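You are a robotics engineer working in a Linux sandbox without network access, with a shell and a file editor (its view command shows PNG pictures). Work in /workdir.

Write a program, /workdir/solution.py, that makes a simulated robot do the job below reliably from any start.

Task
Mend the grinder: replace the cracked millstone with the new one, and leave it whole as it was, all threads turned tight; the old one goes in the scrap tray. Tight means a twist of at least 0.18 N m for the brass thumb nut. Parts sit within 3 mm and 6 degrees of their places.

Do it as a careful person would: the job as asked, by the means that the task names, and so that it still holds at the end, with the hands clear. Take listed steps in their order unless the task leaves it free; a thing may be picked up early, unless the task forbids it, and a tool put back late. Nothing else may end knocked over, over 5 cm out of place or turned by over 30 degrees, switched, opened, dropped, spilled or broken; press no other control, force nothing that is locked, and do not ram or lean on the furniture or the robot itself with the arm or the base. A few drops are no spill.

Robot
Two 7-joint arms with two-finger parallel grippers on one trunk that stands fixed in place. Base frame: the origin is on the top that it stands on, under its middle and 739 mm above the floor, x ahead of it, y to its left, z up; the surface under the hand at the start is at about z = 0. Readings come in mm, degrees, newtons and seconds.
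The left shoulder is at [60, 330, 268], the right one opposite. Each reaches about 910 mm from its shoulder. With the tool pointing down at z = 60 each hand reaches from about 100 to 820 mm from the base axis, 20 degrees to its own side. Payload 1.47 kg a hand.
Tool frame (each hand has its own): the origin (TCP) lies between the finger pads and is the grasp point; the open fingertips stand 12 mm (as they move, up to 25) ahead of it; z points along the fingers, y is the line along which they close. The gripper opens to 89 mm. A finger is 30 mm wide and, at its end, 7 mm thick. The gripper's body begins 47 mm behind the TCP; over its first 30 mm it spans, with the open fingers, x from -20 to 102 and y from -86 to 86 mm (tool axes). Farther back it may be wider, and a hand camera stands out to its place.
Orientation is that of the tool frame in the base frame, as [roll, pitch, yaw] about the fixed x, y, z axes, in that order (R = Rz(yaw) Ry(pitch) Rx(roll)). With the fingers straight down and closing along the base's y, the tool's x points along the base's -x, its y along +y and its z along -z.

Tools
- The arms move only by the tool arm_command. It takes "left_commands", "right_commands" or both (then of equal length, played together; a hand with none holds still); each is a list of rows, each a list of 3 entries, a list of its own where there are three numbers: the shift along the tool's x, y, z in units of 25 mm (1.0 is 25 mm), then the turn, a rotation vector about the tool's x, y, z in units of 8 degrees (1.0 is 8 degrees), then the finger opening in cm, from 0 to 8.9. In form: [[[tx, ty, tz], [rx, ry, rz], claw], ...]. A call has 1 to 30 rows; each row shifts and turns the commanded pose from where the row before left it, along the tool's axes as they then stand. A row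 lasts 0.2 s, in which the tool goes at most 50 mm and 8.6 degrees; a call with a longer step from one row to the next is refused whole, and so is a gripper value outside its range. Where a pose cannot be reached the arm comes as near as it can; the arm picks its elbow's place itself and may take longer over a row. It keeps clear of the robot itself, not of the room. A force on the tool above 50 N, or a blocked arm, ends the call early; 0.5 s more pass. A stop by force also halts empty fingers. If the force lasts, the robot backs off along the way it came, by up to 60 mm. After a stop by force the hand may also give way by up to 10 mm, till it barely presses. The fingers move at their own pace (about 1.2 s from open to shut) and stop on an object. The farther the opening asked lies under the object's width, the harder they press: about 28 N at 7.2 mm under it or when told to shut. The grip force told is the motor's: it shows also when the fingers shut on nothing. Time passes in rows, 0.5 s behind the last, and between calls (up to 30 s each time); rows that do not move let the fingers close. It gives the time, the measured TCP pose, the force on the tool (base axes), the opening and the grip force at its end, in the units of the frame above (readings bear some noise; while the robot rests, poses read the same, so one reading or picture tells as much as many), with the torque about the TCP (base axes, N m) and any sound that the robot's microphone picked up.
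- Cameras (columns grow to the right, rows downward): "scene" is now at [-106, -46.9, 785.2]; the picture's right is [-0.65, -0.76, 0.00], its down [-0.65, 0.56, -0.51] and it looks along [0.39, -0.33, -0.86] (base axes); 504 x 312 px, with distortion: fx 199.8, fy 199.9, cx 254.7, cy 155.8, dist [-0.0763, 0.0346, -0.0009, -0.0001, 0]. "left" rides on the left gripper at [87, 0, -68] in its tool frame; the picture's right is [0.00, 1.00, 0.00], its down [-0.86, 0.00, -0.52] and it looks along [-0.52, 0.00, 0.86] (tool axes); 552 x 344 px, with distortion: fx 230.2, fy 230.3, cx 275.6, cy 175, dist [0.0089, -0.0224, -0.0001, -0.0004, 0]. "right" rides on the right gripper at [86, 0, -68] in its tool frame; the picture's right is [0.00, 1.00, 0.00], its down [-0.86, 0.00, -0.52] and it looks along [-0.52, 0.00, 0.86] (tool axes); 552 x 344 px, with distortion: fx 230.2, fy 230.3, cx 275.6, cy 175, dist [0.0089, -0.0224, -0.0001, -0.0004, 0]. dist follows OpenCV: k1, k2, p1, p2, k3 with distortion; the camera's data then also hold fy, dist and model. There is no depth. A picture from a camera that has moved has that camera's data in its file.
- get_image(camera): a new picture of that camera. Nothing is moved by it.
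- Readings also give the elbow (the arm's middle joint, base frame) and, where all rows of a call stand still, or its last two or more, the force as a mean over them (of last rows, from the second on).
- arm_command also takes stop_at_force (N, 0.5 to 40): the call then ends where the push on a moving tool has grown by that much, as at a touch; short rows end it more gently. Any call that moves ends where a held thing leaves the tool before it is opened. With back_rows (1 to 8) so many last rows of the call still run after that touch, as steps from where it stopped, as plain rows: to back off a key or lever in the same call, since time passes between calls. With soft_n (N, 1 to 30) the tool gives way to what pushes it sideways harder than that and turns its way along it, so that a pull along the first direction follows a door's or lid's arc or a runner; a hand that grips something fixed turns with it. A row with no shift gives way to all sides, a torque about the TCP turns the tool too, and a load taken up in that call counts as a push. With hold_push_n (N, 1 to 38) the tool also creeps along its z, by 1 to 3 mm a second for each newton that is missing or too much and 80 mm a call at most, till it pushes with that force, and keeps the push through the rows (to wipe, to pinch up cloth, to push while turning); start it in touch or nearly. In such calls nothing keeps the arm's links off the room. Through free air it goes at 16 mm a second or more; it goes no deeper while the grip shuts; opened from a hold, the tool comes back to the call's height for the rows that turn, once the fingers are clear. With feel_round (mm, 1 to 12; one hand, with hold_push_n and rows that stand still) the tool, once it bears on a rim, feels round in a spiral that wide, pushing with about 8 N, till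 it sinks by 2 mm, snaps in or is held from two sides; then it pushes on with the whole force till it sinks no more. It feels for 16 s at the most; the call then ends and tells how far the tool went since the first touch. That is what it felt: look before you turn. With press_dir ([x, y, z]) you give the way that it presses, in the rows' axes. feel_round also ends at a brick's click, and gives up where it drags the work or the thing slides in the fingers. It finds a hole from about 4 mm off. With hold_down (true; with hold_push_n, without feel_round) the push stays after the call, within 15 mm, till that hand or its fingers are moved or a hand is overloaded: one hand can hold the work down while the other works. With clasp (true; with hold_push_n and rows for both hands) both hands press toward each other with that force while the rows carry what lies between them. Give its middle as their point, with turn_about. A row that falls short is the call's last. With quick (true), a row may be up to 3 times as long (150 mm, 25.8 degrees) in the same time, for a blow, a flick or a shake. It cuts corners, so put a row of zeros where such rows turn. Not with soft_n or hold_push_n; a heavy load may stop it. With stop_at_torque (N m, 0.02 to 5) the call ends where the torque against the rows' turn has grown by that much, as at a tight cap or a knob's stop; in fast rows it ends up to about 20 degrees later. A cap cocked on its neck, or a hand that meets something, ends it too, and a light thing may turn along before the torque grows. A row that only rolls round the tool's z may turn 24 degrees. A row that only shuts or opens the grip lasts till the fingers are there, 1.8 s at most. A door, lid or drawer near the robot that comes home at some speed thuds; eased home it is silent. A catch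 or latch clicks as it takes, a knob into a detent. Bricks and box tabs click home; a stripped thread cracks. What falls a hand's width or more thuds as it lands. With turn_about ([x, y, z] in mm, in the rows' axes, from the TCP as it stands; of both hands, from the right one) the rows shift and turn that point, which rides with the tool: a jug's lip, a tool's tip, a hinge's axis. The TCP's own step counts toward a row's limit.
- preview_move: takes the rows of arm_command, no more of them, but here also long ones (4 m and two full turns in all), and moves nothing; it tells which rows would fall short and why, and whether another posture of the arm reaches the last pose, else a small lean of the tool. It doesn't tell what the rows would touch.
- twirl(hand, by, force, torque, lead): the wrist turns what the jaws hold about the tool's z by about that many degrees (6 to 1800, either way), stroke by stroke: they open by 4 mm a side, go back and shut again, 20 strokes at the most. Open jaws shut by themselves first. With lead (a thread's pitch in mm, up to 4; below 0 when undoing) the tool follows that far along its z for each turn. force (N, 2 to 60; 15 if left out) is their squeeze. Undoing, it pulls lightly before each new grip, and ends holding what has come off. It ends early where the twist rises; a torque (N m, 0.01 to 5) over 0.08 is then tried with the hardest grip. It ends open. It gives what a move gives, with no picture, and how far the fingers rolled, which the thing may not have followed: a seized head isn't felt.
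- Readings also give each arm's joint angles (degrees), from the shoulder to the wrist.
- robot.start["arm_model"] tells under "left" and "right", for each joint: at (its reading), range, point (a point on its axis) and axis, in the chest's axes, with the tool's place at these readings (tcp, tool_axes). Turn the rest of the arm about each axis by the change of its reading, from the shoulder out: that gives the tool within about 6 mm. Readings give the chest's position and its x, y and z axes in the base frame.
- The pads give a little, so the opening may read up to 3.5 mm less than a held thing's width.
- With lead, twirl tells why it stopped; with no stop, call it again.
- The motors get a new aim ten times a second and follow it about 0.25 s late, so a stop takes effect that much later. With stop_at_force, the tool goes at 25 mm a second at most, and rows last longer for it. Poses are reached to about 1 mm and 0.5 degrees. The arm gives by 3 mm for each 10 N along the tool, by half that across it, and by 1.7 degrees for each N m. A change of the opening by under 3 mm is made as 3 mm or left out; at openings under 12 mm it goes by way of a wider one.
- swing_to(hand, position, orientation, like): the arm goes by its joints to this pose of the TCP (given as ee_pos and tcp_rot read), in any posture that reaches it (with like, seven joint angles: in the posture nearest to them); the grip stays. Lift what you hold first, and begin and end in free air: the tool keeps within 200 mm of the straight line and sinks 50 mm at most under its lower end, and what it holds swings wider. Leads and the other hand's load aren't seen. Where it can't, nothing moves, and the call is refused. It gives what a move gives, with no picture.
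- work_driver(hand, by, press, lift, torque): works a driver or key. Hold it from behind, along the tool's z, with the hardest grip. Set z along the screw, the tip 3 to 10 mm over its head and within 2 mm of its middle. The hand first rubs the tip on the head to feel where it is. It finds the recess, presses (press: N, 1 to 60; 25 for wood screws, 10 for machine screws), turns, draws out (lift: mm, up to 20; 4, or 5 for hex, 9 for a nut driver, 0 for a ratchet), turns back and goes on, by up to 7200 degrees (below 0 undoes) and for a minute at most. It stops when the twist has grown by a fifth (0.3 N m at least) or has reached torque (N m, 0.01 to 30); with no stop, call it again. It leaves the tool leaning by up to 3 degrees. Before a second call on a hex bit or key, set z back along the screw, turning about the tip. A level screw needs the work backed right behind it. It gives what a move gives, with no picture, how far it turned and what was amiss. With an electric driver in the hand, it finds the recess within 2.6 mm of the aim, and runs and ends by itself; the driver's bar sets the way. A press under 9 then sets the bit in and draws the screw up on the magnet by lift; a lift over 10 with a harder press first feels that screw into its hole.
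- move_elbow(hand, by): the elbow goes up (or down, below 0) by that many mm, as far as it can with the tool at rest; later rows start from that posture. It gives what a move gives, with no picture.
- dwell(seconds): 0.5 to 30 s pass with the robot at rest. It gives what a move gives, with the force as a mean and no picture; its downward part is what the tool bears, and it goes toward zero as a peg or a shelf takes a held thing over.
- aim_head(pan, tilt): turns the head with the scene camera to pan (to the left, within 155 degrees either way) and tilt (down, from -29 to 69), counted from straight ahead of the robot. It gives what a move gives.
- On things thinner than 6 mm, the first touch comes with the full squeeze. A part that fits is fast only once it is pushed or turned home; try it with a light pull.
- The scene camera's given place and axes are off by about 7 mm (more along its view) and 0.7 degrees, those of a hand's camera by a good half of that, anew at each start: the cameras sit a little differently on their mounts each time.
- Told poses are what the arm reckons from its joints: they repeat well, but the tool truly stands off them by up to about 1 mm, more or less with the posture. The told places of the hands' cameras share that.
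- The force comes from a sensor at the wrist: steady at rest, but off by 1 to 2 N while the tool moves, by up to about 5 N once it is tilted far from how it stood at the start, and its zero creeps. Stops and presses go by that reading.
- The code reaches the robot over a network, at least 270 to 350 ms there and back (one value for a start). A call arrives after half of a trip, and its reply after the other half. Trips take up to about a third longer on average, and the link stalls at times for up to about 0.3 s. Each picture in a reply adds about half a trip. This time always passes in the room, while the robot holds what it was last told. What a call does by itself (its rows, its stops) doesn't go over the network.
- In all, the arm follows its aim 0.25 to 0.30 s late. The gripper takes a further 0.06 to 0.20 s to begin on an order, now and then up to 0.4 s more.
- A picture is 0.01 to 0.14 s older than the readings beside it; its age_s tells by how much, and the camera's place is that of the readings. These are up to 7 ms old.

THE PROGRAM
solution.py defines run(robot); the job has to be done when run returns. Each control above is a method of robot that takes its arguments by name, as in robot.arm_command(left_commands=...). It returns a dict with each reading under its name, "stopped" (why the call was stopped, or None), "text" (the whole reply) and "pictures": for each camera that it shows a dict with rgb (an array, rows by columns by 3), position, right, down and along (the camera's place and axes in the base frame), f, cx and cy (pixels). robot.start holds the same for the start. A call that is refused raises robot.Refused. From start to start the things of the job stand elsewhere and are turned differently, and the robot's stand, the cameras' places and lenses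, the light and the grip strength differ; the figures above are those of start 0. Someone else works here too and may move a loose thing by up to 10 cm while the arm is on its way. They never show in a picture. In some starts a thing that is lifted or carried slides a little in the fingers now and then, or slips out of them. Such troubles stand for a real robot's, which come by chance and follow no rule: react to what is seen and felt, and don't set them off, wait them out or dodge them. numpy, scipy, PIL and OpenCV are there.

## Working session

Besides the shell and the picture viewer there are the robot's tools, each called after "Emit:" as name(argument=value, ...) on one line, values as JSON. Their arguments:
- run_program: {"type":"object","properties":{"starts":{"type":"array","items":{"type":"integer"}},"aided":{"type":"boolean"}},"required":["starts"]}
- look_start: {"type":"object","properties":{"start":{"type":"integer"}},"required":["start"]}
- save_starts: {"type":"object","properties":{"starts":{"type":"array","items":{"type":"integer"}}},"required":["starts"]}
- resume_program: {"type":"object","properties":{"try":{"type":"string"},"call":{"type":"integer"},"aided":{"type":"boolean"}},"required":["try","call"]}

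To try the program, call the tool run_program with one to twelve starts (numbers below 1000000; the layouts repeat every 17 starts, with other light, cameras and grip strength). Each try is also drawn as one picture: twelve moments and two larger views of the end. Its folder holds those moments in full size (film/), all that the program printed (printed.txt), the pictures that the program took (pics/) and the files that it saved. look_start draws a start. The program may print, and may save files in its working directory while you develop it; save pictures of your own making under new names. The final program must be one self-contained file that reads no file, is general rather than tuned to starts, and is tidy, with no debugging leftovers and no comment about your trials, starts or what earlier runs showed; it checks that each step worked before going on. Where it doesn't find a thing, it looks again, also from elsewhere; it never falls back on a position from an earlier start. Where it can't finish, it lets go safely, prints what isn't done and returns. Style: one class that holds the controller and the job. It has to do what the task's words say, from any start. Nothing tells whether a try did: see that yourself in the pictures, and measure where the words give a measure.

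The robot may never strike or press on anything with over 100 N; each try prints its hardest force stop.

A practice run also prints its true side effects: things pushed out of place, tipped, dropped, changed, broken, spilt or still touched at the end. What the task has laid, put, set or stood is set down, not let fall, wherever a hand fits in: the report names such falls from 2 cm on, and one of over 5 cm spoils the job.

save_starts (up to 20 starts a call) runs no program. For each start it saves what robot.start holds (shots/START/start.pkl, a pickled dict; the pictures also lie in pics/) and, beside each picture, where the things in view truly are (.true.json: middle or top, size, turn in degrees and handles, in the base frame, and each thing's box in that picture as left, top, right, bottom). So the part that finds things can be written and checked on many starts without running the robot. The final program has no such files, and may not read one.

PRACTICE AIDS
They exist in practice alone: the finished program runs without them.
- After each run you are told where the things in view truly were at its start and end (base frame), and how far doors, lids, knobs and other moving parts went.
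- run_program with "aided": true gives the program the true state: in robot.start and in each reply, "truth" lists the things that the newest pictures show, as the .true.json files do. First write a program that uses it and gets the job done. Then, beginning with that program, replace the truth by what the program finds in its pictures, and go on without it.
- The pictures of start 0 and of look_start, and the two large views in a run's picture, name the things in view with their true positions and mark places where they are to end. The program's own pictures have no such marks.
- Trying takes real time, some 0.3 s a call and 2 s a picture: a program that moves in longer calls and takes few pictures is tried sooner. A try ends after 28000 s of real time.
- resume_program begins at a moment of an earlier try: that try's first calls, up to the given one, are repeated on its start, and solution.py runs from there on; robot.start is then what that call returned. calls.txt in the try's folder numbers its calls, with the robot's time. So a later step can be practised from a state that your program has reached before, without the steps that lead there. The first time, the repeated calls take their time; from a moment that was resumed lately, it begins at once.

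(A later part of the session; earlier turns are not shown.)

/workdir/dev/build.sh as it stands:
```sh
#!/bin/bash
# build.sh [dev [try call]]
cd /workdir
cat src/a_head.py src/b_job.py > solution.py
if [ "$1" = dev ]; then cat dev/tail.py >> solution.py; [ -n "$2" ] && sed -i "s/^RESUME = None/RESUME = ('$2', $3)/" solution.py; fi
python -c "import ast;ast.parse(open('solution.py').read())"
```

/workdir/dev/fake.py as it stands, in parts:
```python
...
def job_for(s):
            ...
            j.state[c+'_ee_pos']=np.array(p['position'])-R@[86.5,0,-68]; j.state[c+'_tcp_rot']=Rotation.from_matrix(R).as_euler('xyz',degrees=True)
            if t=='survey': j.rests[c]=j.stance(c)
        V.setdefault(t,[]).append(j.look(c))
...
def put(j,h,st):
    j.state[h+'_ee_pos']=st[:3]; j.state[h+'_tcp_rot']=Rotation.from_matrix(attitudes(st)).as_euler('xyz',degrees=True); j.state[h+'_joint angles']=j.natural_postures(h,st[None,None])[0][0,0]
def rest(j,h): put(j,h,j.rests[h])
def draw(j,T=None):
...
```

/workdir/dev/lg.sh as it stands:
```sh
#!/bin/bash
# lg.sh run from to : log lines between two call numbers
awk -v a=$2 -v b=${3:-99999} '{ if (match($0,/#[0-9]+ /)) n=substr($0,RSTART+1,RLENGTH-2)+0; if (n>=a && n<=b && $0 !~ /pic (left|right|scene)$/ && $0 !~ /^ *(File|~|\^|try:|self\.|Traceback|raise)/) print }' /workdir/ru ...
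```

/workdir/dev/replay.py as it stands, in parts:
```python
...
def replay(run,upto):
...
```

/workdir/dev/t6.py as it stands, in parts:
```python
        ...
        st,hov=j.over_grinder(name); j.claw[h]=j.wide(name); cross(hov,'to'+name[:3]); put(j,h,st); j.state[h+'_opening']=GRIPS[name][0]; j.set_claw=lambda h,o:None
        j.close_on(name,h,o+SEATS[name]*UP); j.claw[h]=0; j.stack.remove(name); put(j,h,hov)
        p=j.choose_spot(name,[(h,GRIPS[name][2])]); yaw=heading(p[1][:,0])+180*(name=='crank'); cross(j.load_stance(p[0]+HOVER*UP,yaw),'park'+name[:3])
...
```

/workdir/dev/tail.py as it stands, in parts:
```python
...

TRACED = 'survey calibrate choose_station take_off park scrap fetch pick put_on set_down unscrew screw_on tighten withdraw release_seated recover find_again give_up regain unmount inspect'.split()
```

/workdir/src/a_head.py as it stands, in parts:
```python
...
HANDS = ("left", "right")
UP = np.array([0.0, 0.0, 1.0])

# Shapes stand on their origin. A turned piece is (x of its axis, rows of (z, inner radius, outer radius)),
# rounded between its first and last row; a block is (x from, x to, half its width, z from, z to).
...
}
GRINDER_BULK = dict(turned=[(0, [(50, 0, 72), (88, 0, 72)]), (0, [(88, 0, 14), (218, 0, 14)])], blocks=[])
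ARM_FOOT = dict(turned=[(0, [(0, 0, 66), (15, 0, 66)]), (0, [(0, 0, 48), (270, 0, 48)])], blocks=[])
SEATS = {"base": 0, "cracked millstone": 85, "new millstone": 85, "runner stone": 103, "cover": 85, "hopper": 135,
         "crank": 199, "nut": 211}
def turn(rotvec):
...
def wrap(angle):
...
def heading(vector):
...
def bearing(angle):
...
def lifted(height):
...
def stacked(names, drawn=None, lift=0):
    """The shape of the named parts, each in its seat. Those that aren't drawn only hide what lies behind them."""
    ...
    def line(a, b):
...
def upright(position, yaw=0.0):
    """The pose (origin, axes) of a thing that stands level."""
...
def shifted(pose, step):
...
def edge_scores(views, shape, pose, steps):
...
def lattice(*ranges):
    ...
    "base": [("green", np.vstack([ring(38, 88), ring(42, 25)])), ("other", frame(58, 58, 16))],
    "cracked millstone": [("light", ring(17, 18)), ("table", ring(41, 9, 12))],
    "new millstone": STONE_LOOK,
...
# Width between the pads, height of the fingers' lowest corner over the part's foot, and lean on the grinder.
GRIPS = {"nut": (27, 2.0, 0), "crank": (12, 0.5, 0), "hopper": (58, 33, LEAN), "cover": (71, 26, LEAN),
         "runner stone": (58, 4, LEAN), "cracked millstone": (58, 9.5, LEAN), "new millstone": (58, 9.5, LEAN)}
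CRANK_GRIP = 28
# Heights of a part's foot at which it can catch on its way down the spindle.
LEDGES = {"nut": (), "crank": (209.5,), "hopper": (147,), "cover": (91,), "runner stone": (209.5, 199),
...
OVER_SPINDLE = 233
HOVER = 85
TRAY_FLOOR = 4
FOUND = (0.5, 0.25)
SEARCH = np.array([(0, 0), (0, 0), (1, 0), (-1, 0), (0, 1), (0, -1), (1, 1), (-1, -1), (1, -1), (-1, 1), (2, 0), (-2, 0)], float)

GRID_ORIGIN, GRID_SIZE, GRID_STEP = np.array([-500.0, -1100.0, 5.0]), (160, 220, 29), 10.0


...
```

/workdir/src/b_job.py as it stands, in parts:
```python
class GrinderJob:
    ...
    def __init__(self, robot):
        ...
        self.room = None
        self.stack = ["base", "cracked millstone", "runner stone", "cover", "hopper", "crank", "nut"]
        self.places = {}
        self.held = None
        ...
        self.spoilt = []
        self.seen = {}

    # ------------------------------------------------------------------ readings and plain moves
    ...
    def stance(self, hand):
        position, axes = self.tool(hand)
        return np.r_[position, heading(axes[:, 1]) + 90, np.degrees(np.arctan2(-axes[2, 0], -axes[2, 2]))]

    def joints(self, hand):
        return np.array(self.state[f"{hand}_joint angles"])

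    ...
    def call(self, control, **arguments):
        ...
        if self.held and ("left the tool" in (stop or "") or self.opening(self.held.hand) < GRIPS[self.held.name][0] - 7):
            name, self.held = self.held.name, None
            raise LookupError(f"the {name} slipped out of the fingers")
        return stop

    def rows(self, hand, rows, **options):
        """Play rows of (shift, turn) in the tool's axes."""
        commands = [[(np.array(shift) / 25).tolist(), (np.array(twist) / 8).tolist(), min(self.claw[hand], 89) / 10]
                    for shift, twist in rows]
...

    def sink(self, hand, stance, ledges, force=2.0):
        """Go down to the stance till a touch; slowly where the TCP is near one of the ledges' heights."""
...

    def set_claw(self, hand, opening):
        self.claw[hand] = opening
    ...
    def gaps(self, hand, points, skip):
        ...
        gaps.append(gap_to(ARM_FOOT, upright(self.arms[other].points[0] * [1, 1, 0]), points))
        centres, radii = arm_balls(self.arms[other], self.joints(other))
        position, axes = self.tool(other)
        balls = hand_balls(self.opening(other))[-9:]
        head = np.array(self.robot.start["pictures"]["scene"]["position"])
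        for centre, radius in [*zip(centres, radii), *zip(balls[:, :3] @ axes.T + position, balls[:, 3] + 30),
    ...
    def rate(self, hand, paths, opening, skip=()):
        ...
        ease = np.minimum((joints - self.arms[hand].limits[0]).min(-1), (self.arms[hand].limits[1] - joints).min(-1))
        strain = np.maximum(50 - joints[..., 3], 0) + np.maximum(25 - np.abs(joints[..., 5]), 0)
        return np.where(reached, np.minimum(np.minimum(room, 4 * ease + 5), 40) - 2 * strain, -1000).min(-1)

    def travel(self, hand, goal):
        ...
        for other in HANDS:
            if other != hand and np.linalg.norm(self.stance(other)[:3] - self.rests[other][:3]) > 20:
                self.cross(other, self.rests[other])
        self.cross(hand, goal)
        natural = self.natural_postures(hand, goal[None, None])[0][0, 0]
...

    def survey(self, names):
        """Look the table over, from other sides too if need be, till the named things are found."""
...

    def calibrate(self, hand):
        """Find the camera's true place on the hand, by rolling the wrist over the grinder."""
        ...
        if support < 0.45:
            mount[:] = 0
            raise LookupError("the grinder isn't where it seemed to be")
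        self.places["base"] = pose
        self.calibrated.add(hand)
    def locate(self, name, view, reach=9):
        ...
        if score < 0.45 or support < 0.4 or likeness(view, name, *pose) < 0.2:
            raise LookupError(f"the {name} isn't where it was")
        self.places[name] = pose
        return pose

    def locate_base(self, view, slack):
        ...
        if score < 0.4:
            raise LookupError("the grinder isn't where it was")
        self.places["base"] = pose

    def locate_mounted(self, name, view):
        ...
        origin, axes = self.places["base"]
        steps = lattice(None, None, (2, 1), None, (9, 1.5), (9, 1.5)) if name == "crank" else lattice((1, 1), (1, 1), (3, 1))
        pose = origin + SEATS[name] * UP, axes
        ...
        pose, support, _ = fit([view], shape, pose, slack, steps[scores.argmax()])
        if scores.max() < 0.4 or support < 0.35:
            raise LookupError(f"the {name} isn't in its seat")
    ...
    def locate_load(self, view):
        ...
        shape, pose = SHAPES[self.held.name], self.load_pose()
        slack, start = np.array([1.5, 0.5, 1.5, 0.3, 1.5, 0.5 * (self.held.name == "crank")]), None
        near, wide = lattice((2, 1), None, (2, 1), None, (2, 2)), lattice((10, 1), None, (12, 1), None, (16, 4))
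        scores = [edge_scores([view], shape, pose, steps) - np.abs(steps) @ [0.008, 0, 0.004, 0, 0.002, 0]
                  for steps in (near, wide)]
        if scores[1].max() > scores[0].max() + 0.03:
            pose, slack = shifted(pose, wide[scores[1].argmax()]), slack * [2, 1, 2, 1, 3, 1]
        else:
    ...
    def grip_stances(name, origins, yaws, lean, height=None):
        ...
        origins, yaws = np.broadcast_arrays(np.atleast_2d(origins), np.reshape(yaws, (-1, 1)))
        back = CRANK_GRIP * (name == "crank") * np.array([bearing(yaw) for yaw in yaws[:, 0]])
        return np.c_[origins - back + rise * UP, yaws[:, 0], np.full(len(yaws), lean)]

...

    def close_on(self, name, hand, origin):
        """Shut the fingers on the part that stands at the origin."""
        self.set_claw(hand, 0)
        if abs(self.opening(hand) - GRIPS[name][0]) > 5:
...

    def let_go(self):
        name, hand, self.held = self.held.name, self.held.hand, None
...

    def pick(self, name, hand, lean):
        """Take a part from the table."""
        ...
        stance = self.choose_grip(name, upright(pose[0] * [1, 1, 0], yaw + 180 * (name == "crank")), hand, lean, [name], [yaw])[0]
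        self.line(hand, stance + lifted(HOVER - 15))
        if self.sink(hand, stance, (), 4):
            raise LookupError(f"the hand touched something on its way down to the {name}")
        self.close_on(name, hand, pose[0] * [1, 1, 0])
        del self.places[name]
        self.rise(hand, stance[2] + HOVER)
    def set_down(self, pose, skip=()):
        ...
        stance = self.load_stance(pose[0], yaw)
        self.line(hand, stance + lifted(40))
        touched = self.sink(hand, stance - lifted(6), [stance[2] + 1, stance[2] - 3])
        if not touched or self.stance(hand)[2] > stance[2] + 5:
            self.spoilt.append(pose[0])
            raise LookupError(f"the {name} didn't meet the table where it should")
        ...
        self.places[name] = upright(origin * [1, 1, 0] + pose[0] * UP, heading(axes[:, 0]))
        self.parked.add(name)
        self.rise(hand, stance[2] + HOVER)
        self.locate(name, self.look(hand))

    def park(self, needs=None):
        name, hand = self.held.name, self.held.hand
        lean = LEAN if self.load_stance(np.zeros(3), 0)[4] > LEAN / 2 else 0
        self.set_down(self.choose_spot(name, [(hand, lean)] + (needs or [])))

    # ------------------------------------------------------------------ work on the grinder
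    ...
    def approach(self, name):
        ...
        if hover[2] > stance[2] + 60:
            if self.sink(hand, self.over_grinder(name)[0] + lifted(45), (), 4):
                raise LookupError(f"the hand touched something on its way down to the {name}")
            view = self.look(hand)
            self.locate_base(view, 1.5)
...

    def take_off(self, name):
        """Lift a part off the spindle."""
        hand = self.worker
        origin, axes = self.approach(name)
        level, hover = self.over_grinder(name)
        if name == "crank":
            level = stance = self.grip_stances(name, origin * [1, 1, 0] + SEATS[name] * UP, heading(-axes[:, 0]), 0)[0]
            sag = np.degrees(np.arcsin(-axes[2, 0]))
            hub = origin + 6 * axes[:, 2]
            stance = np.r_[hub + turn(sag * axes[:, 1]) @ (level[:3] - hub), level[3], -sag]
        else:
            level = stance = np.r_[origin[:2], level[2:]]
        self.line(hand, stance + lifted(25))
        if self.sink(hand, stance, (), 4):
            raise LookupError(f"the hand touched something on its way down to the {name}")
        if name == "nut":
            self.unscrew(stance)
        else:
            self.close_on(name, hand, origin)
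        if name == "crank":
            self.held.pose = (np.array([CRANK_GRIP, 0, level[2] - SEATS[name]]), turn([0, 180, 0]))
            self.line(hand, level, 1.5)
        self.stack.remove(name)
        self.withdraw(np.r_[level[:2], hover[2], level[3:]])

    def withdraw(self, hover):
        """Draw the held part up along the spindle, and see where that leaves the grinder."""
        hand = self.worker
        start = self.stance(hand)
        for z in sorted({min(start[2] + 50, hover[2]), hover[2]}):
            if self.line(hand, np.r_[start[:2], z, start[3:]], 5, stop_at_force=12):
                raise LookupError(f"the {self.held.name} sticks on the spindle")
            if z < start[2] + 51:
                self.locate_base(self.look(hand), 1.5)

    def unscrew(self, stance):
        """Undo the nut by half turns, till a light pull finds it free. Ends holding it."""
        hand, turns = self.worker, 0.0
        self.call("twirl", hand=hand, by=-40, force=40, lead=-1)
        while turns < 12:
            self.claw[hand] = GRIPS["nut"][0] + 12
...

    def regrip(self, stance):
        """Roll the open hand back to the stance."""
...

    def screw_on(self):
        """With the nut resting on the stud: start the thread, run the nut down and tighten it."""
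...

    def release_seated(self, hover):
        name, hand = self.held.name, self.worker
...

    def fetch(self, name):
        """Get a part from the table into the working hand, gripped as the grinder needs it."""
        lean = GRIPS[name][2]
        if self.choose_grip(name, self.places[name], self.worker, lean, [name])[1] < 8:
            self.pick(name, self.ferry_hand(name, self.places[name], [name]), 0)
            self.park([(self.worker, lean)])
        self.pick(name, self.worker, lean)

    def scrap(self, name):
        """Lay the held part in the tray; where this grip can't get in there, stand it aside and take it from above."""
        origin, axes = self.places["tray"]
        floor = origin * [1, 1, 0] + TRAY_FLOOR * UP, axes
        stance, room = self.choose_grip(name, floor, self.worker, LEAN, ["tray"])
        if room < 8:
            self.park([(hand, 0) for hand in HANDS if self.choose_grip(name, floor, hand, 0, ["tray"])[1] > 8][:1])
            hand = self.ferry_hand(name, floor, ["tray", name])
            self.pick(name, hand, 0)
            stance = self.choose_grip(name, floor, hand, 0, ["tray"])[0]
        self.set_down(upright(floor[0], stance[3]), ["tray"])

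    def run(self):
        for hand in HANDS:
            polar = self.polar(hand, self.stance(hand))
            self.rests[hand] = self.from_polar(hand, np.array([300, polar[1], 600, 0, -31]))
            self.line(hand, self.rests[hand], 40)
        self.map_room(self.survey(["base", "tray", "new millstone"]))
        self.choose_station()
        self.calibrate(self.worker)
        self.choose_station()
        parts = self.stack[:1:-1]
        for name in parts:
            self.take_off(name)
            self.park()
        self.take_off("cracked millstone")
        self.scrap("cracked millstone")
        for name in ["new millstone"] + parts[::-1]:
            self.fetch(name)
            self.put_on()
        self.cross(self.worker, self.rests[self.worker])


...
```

View /workdir/view/b.png

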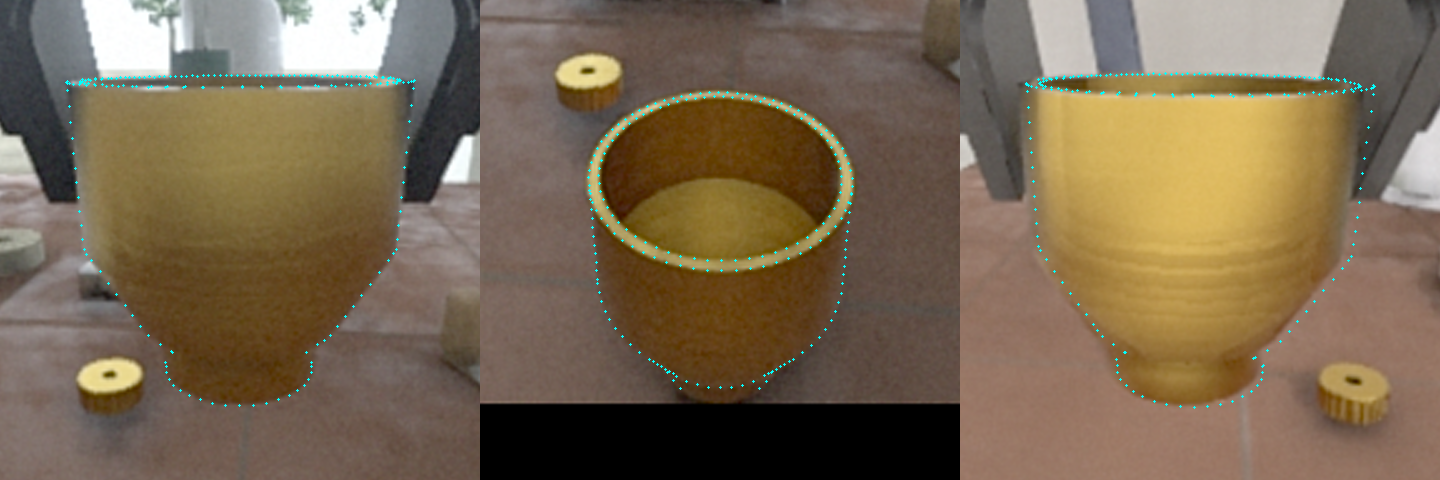

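```bash
cd /workdir; python - <<'EOF'
p='src/a_head.py'; s=open(p).read()
old=s[s.index('# Shapes stand on'):s.index('GRINDER_BULK')]
new='''# Shapes stand on their origin. A turned piece is (x of its axis, rows of (z, inner radius, outer radius)), rounded
# between its first and last row; a block is (x from, x to, half its width, z from, z to). Fillers only hide things.
STONE = dict(turned=[(0, [(0.5, 6.5, 28.9), (18, 6.5, 28.9)])], blocks=[])
SHAPES = {
    "base": dict(turned=[(0, [(73, 36.3, 42.3), (91, 36.3, 42.3)]), (0, [(85, 0, 5.5), (199, 0, 5.5)]),
                         (0, [(209.5, 0, 2.7), (218, 0, 2.7)])],
                 blocks=[(-70, 70, 70, 0, 16), (-4, 4, 4, 199, 209.5)],
                 filler=[(0, [(16, 0, 50), (24, 0, 50), (50, 0, 24), (73, 0, 24), (73.1, 0, 37), (85, 0, 37)])]),
    "cracked millstone": STONE,
    "new millstone": STONE,
    "runner stone": STONE,
    "cover": dict(turned=[(0, [(0, 32, 35.3), (39, 32, 35.3), (43.5, 30, 33.5), (46, 0, 19.6)]),
                          (0, [(46, 16, 19.6), (62, 16.5, 19.6)])], blocks=[]),
    "hopper": dict(turned=[(0, [(0, 13, 15.1), (7.5, 13, 15.1), (12, 14, 19.4), (28.4, 26, 29), (56, 26.6, 29)])], blocks=[]),
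    "crank": dict(turned=[(0, [(0, 0, 11.3), (11.7, 0, 11.3)]), (74, [(4, 0, 10.4), (32, 0, 11.3), (38, 0, 10.2), (41, 0, 3)])],
                  blocks=[(9, 80, 6.1, 0, 4), (-4.3, 4.3, 4.3, 11.6, 11.7)]),
    "nut": dict(turned=[(0, [(0, 0, 9.5), (5, 0, 9.5)]), (0, [(5, 3.1, 13.6), (16, 3.1, 13.6)])], blocks=[]),
    "tray": dict(turned=[], blocks=[(-65, 65, 55, 0, 22)]),
}
'''
s=s.replace(old,new)
s=s.replace('"crank": (12, 0.5, 0)','"crank": (21, 2.0, 0)').replace('CRANK_GRIP = 28\n','CRANK_SAG = 6\n')
old=s[s.index('SEARCH = '):s.index('\nGRID_ORIGIN')]
s=s.replace(old,'''STRIPPING = ("nut", "crank", "hopper", "cover", "runner stone", "cracked millstone")
BUILDING = ("new millstone", "runner stone", "cover", "hopper", "crank", "nut")
TIGHTENING = 0.26
''')
s=s.replace('''    "cracked millstone": [("light", ring(17, 18)), ("table", ring(41, 9, 12))],''','''    "cracked millstone": [("light", ring(17, 18))],''')
s=s.replace("HOVER = 85","HOVER = 70")
open(p,'w').write(s)

p='src/b_job.py'; s=open(p).read()
def sub(a,b,new):
    global s
    i=s.index(a); j=s.index(b,i) if b else len(s); s=s[:i]+new+s[j:]
def rep(a,b):
    global s
    assert a in s,a
    s=s.replace(a,b)
rep('''        self.stack = ["base", "cracked millstone", "runner stone", "cover", "hopper", "crank", "nut"]
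''','''        self.stack = ["base", *STRIPPING[::-1]]
''')
rep('''        self.seen = {}
''','''        self.strayed = set()
        self.seen = {}
        self.busy = HANDS[0]
        self.nut_turns = 0.0
        self.scrapped = self.tight = False
''')
rep('''            name, self.held = self.held.name, None
            raise LookupError(f"the {name} slipped out of the fingers")
''','''            name = self.held.name
            self.places[name], self.held = upright(self.load_pose()[0] * [1, 1, 0]), None
            self.stray(name, "slipped out of the fingers")
''')
rep('''    def rows(self, hand, rows, **options):
        """Play rows of (shift, turn) in the tool's axes."""
''','''    def stray(self, name, trouble="isn't where it was"):
        """Note that a thing has to be looked for, and break off the step."""
        self.strayed.add(name)
        raise LookupError(f"the {name} {trouble}")

    def rows(self, hand, rows, **options):
        """Play rows of (shift, turn) in the tool's axes."""
        self.busy = hand
''')
sub('    def sink(self','    def set_claw','''    def sink(self, hand, stance, ledges=(), force=4.0, hop=0.0):
        """Hop up, go across and down to the stance till a touch; slowly where the TCP is near a ledge's height."""
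        here = self.stance(hand) + lifted(hop)
        heights = [here[2]]
        while heights[-1] > stance[2]:
            below = [ledge + 2.5 for ledge in ledges if ledge - 2 < heights[-1]]
            heights.append(max(min(heights[-1] - 0.6, max(below + [heights[-1] - 5])), stance[2]))
        path = [np.r_[stance[:2], z, stance[3:]] for z in heights]
        return self.follow(hand, [here] + path if hop else path, stop_at_force=force)

''')
rep('''        centres, radii = arm_balls(self.arms[other], self.joints(other))
        position, axes = self.tool(other)
        balls = hand_balls(self.opening(other))[-9:]
''','''        rest = self.rests[other]
        centres, radii = arm_balls(self.arms[other], rest.joints)
        position, axes, balls = rest.stance[:3], attitudes(rest.stance), hand_balls(89)[-9:]
''')
rep('''        strain = np.maximum(50 - joints[..., 3], 0)''','''        strain = np.maximum(60 - joints[..., 3], 0)''')
rep('''np.minimum(np.minimum(room, 4 * ease + 5), 40) - 2 * strain''','''np.minimum(np.minimum(room, 4 * ease + 5), 40 - 1.5 * strain)''')
rep('''            if other != hand and np.linalg.norm(self.stance(other)[:3] - self.rests[other][:3]) > 20:
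                self.cross(other, self.rests[other])
''','''            if other != hand and np.linalg.norm(self.stance(other)[:3] - self.rests[other].stance[:3]) > 20:
                self.cross(other, self.rests[other].stance)
''')
sub('    def survey(self','    def calibrate','''    def find(self, name, views):
        """Whether the views show the thing; its place is noted if they do."""
        pose, score = self.spot(name, views)[0]
        if score > FOUND[name == "base"]:
            self.places[name] = pose
            self.strayed.discard(name)
        return name not in self.strayed

    def survey(self):
        """Look the table over, from other sides too if need be, till all that has strayed is found."""
        views = []
        pan, tilt = self.robot.start["head pan, tilt"]
        for aside in (0, 35, -35):
            for hand in sorted(HANDS, key=lambda hand: hand != self.busy) if self.room else ():
                stance = self.from_polar(hand, self.polar(hand, self.rests[hand].stance) + [0, aside, 0, 0, 0])
                if self.way(hand, stance) is not None:
                    self.cross(hand, stance)
            if self.room:
                self.call("aim_head", pan=float(np.clip(pan + aside, -150, 150)), tilt=float(np.clip(tilt, 45, 68)))
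            views += [self.look(camera) for camera in (*HANDS, "scene")]
            if not self.room:
                self.map_room(views)
            if all([self.find(name, views) for name in sorted(self.strayed)]):
                return views
        raise RuntimeError(f"can't find the {' and the '.join(sorted(self.strayed))}")

''')
rep('''            mount[:] = 0
            raise LookupError("the grinder isn't where it seemed to be")
''','''            mount[:] = 0
            self.stray("base")
''')
rep('''            raise LookupError(f"the {name} isn't where it was")
        self.places[name] = pose
''','''            self.stray(name)
        self.places[name] = pose
''')
rep('''            raise LookupError("the grinder isn't where it was")
''','''            self.stray("base")
''')
sub('        steps = lattice(None, None, (2, 1), None, (9, 1.5)','        if scores.max() < 0.4 or','''        pose, shape = (origin + SEATS[name] * UP, axes), stacked(self.stack, [name], -SEATS[name])
        steps, slack = lattice((1, 1), (1, 1), (3, 1)), (0.5, 0.5, 1, 0, 0, 0)
        if name == "crank":
            steps, slack = lattice(None, None, (2, 1), None, None, (6, 1.5)), (0.3, 0.3, 0.5, 0, 0.5, 3)
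            pose = shifted(pose, np.array([0, 0, 0, 0, CRANK_SAG, 0]))
        scores = edge_scores([view], shape, pose, steps)
        pose, support, _ = fit([view], shape, pose, slack, steps[scores.argmax()])
''')
rep('''        slack, start = np.array([1.5, 0.5, 1.5, 0.3, 1.5, 0.5 * (self.held.name == "crank")]), None
        near, wide = lattice((2, 1), None, (2, 1), None, (2, 2)), lattice((10, 1), None, (12, 1), None, (16, 4))
''','''        slack, start = np.array([0.5, 0.5, 0.5, 0, 0.3, 1.5 * (self.held.name == "crank")]), None
        near, wide = lattice((2, 1), (1, 1), (2, 1)), lattice((8, 1), None, (12, 1), None, (16, 4))
''')
rep('''pose, slack = shifted(pose, wide[scores[1].argmax()]), slack * [2, 1, 2, 1, 3, 1]''','''pose, slack = shifted(pose, wide[scores[1].argmax()]), slack * [3, 1, 3, 1, 8, 1]''')
rep("scores[1].max() > scores[0].max() + 0.03","scores[1].max() > scores[0].max() + 0.05")
rep('''        back = CRANK_GRIP * (name == "crank") * np.array([bearing(yaw) for yaw in yaws[:, 0]])
        return np.c_[origins - back + rise * UP,''','''        return np.c_[origins + rise * UP,''')
rep('''    def close_on(self, name, hand, origin):
        """Shut the fingers on the part that stands at the origin."""
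''','''    def close_on(self, name, hand, pose):
        """Shut the fingers on the part that stands at the pose."""
''')
sub('        position, axes = self.tool(hand)\n        offset = (origin','    def let_go','''        position, axes = self.tool(hand)
        attitude = pose[1] if name == "crank" else turn(self.stance(hand)[3] * UP)
        self.held = SimpleNamespace(name=name, hand=hand, pose=((pose[0] - position) @ axes * [1, 0, 1], axes.T @ attitude))

''')
rep('''        self.line(hand, stance + lifted(HOVER - 15))
        if self.sink(hand, stance, (), 4):
            raise LookupError(f"the hand touched something on its way down to the {name}")
        self.close_on(name, hand, pose[0] * [1, 1, 0])
''','''        self.reach_down(hand, stance)
        self.close_on(name, hand, (pose[0] * [1, 1, 0], pose[1]))
''')
rep('''    def pick(self, name, hand, lean):''','''    def reach_down(self, hand, stance):
        if self.sink(hand, stance):
            raise LookupError("the hand touched something on its way down")

    def pick(self, name, hand, lean):''')
rep('''        self.line(hand, stance + lifted(40))
        touched = self.sink(hand, stance - lifted(6), [stance[2] + 1, stance[2] - 3])
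        if not touched or self.stance(hand)[2] > stance[2] + 5:
''','''        self.line(hand, stance + lifted(30))
        touched = self.sink(hand, stance - lifted(12), stance[2] + np.array([1, -3, -7]), 2)
        if not touched or self.stance(hand)[2] > stance[2] + 8:
''')
rep('''        self.parked.add(name)
        self.rise(hand, stance[2] + HOVER)
''','''        self.parked.add(name)
        self.scrapped |= "tray" in skip
        self.rise(hand, stance[2] + HOVER)
''')
rep('''            if self.sink(hand, self.over_grinder(name)[0] + lifted(45), (), 4):
                raise LookupError(f"the hand touched something on its way down to the {name}")
''','''            self.reach_down(hand, self.over_grinder(name)[0] + lifted(45))
''')
sub('    def take_off(self','    def regrip','''    def take_off(self, name):
        """Lift a part off the spindle."""
        hand = self.worker
        origin, axes = self.approach(name)
        level, hover = self.over_grinder(name)
        level[:2] = origin[:2]
        stance = level
        if name == "crank":
            level[3], sag, hub = heading(-axes[:, 0]), np.degrees(np.arcsin(-axes[2, 0])), origin + 6 * axes[:, 2]
            level[:2] = hub[:2]
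            stance = np.r_[hub + turn(sag * axes[:, 1]) @ (level[:3] - hub), level[3], -sag]
        self.reach_down(hand, stance)
        if name == "nut":
            self.unscrew(stance)
        else:
            self.close_on(name, hand, (np.r_[origin[:2], SEATS[name]], axes))
        self.stack.remove(name)
        if name == "crank":
            self.line(hand, level + lifted(2), 1.5)
        self.withdraw(hover[2])

    def withdraw(self, height):
        """Draw the held part up along the spindle, and see where that leaves the grinder."""
        hand = self.worker
        start = self.stance(hand)
        for k, z in enumerate([start[2] + 45, height] if height > start[2] + 60 else [height]):
            if self.line(hand, np.r_[start[:2], z, start[3:]], 5, stop_at_force=12):
                raise LookupError(f"the {self.held.name} sticks on the spindle")
            if k == 0:
                self.locate_base(self.look(hand), 1.5)

    def unscrew(self, stance):
        """Undo the nut by half turns, till a light pull finds it free. Ends holding it."""
        hand = self.worker
        if not self.nut_turns:
            self.call("twirl", hand=hand, by=-40, force=40, lead=-1)
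        for _ in range(20):
            self.claw[hand] = GRIPS["nut"][0] + 12
            risen = min(self.nut_turns, 6)
            self.regrip(stance + [0, 0, risen, -90, 0])
            self.close_on("nut", hand, upright(np.r_[stance[:2], SEATS["nut"] + risen]))
            self.roll(hand, -180)
            self.nut_turns += 0.5
            if not self.pull_holds():
                return
            self.let_go()
        raise LookupError("the nut doesn't come off")

''')
sub('    def screw_on(self','    def release_seated','''    def start_thread(self):
        """With the nut resting on the stud: turn it till the thread holds it."""
        hand = self.worker
        self.roll(hand, 175, hold_push_n=3)
        if not self.pull_holds():
            raise LookupError("the nut's thread didn't take")
        self.let_go()
        self.stack.append("nut")
        self.run_down(self.stance(hand))

    def run_down(self, stance):
        """Screw the nut down by half turns till it is snug, and tighten it."""
        hand = self.worker
        seated = self.over_grinder("nut")[0]
        for stroke in range(24):
            self.regrip(np.r_[stance[:2], max(stance[2] - 0.5 * stroke, seated[2]), seated[3] + 90, 0])
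            self.set_claw(hand, 0)
            snug = self.roll(hand, 180, stop_at_torque=0.08)
            self.set_claw(hand, GRIPS["nut"][0] + 12)
            if snug:
                break
        self.regrip(np.r_[self.stance(hand)[:3], seated[3] + 30, 0])
        self.call("twirl", hand=hand, by=180, force=40, torque=TIGHTENING, lead=1)
        self.set_claw(hand, self.wide("nut"))
        self.rise(hand, self.over_grinder("nut")[1][2])
        view = self.look(hand)
        self.locate_base(view, 1.5)
        self.locate_mounted("nut", view)
        self.tight = True

    def put_on(self):
        """Let the held part down into its seat; where it catches, try the likeliest place that hasn't been tried."""
        name, hand = self.held.name, self.worker
        stance, hover = self.over_grinder(name)
        yaw = stance[3] + 88 * (name == "nut")
        floor = SPINDLE_TOP - 0.5 if name == "nut" else SEATS[name]
        self.travel(hand, self.load_stance(self.places["base"][0] + (hover[2] - stance[2] + SEATS[name]) * UP, yaw))
        view = self.look(hand)
        self.locate_load(view)
        self.locate_base(view, 0.3 if GRIPS[name][2] else 1.0)
        origin, axes = self.places["base"]
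        if name == "crank":
            yaw = heading(-axes[:, 0]) + wrap(self.stance(hand)[3] - heading(-self.load_pose()[1][:, 0]))
        aim = self.load_stance(np.r_[self.seen.get(name, origin)[:2], origin[2] + floor], yaw)
        ledges = [aim[2] + ledge - floor for ledge in (*LEDGES[name], floor)]
        offsets = lattice((3, 0.2), (3, 0.2))[:, :2]
        odds = np.exp(-0.5 * (np.linalg.norm(offsets, axis=1) / 1.0) ** 2)
        play = 0.35 if name == "crank" else 0.8
        for attempt in range(14):
            best = offsets[ndimage.gaussian_filter(odds.reshape(31, 31), 3).argmax()]
            touched = self.sink(hand, aim + np.r_[best, -6, 0, 0], ledges, 2, 3 * (attempt > 0))
            missed = (self.stance(hand) - aim)[:3]
            if touched and missed[2] < 3:
                return self.start_thread() if name == "nut" else self.release_seated(hover)
            if not touched:
                break
            odds *= 1 - 0.9 * np.exp(-0.5 * (np.linalg.norm(offsets - missed[:2], axis=1) / play) ** 4)
        raise LookupError(f"the {name} doesn't go into its seat")

''')
rep('''        if name == "nut":
            return self.screw_on()
''','')
sub('    def fetch(self',None,'''    def fetch(self, name):
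        """Get a part from the table into the working hand, gripped as the grinder needs it."""
        lean = GRIPS[name][2]
        if self.choose_grip(name, self.places[name], self.worker, lean, [name])[1] < 8:
            self.pick(name, self.ferry_hand(name, self.places[name], [name]), 0)
            self.park([(self.worker, lean)])
        self.pick(name, self.worker, lean)

    def scrap(self, name):
        """Lay the part in the tray; where the grip on it can't get in there, stand it aside and take it from above."""
        origin, axes = self.places["tray"]
        floor = origin * [1, 1, 0] + TRAY_FLOOR * UP, axes
        if self.held and self.choose_grip(name, floor, self.held.hand, self.held_lean(), ["tray"])[1] < 8:
            self.park([(hand, 0) for hand in HANDS if self.choose_grip(name, floor, hand, 0, ["tray"])[1] > 8][:1])
        if not self.held:
            self.pick(name, self.ferry_hand(name, floor, ["tray", name]), 0)
        stance = self.choose_grip(name, floor, self.held.hand, self.held_lean(), ["tray"])[0]
        self.set_down(upright(floor[0], stance[3]), ["tray"])

    def get_ready(self):
        """Raise both hands to where their cameras overlook the table, and find the things of the job."""
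        for hand in HANDS:
            stance = self.from_polar(hand, np.array([300, self.polar(hand, self.stance(hand))[1], 600, 0, -31]))
            self.line(hand, stance, 40)
            self.rests[hand] = SimpleNamespace(stance=stance, joints=self.joints(hand))
        self.strayed = {"base", "tray", "new millstone"}
        self.map_room(self.survey())

    def regain(self):
        """Look for what has strayed: from where the hand is, then from afar."""
        views = [self.look(self.busy)]
        if not all([self.find(name, views) for name in sorted(self.strayed)]):
            if self.held:
                self.park()
            self.survey()

    def back_off(self):
        """After a step that went amiss, go straight up till the hand and its load are clear."""
        hand = self.busy
        if not self.held:
            self.set_claw(hand, max(self.claw[hand], min(self.opening(hand) + 14, 89)))
        stance = self.stance(hand)
        lowest = self.load_pose()[0][2] if self.held else stance[2] - 30
        clear = OVER_SPINDLE if np.linalg.norm((stance[:3] - self.places["base"][0])[:2]) < 60 else HOVER
        if lowest < clear - 3:
            self.line(hand, stance + lifted(clear - lowest), 5, stop_at_force=15)

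    def advance(self):
        """Do the next thing that the state of the job asks for."""
        old = STRIPPING[-1]
        if self.strayed:
            self.regain()
        elif self.worker not in self.calibrated:
            self.choose_station()
            self.calibrate(self.worker)
            self.choose_station()
        elif old in self.stack:
            self.park() if self.held else self.take_off(self.stack[-1])
        elif not self.scrapped:
            self.scrap(old)
        elif "nut" in self.stack:
            self.approach("nut")
            self.run_down(self.over_grinder("nut")[0])
        elif not self.held:
            self.fetch(BUILDING[len(self.stack) - 1])
        else:
            self.put_on()

    def run(self):
        self.get_ready()
        troubles = 0
        while not self.tight:
            try:
                self.advance()
            except LookupError as trouble:
                troubles += 1
                if troubles > 3:
                    raise RuntimeError(trouble)
                self.back_off()
        self.cross(self.worker, self.rests[self.worker].stance)


def run(robot):
    GrinderJob(robot).run()
''')
rep('''    def park(self, needs=None):
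        name, hand = self.held.name, self.held.hand
        lean = LEAN if self.load_stance(np.zeros(3), 0)[4] > LEAN / 2 else 0
        self.set_down(self.choose_spot(name, [(hand, lean)] + (needs or [])))
''','''    def held_lean(self):
        return LEAN if self.load_stance(np.zeros(3), 0)[4] > LEAN / 2 else 0

    def park(self, needs=()):
        self.set_down(self.choose_spot(self.held.name, [(self.held.hand, self.held_lean()), *needs]))
''')
open(p,'w').write(s)
s=open('dev/tail.py').read()
s=s.replace("'survey calibrate","'start_thread run_down back_off survey calibrate")
open('dev/tail.py','w').write(s)
s=open('dev/fake.py').read()
s=s.replace("j.rests[c]=j.stance(c)","j.rests[c]=SimpleNamespace(stance=j.stance(c),joints=j.natural_postures(c,j.stance(c)[None,None])[0][0,0])").replace("put(j,h,j.rests[h])","put(j,h,j.rests[h].stance)")
open('dev/fake.py','w').write(s)
s=open('dev/t6.py').read()
s=s.replace("j.close_on(name,h,o+SEATS[name]*UP)","j.close_on(name,h,(o+SEATS[name]*UP,j.places['base'][1]))")
open('dev/t6.py','w').write(s)
EOF
dev/build.sh dev; python -m pyflakes solution.py 2>&1 | head; cd dev; python t6.py 2>&1 | tail -20
```

```text
python3.13: No module named pyflakes
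0 right 0 wall 45 tray [40, -1000, 38] new [21, 24, 21] 3
1 left 30 wall 0 tray [39, 40, -1000] new [36, 14, 40] 3
2 right 0 wall 45 tray [40, -1000, 37] new [30, 18, -1000] 3
3 right 0 wall 45 parkcov:330 torun:330 parkrun:330 tray [40, -1000, 6] new [39, 15, 25] 3
4 right 0 wall 45 parkrun:330 tray [39, -1000, 20] new [39, 40, 39] 3
5 right 0 wall 45 parkrun:330 tray [40, -1000, 39] new [-20, -11, -1000] 3
6 right 0 wall 0 tray [40, -1000, 11] new [9, 19, 4] 3
7 right 0 wall 45 tray [40, -1000, 35] new [33, 5, -1000] 2
8 left 0 wall 135 tray [40, 40, -1000] new [40, 34, 40] 2
9 right 0 wall 45 parkrun:330 tray [40, -1000, 35] new [0, 10, 15] 2
10 right 0 wall 45 tray [40, -1000, 32] new [40, 16, -1000] 3
11 left 30 wall 1 tray [40, 40, 23] new [38, 31, 35] 3
12 right -45 wall 0 parkcov:330 torun:330 parkrun:370 tray [25, -32, -1000] new [34, 15, 34] 3
13 left 30 wall 0 tray [40, 40, -1000] new [40, 37, 35] 2
14 right 0 wall 45 parkrun:330 tray [40, -1000, 40] new [33, 36, 33] 3
15 right 0 wall 45 tray [40, -1000, 37] new [30, 22, -1000] 3
16 right -45 wall 0 parkhop:330 tocov:330 parkcov:330 torun:330 parkrun:370 tray [40, 15, -1000] new [33, 25, 39] 4
```

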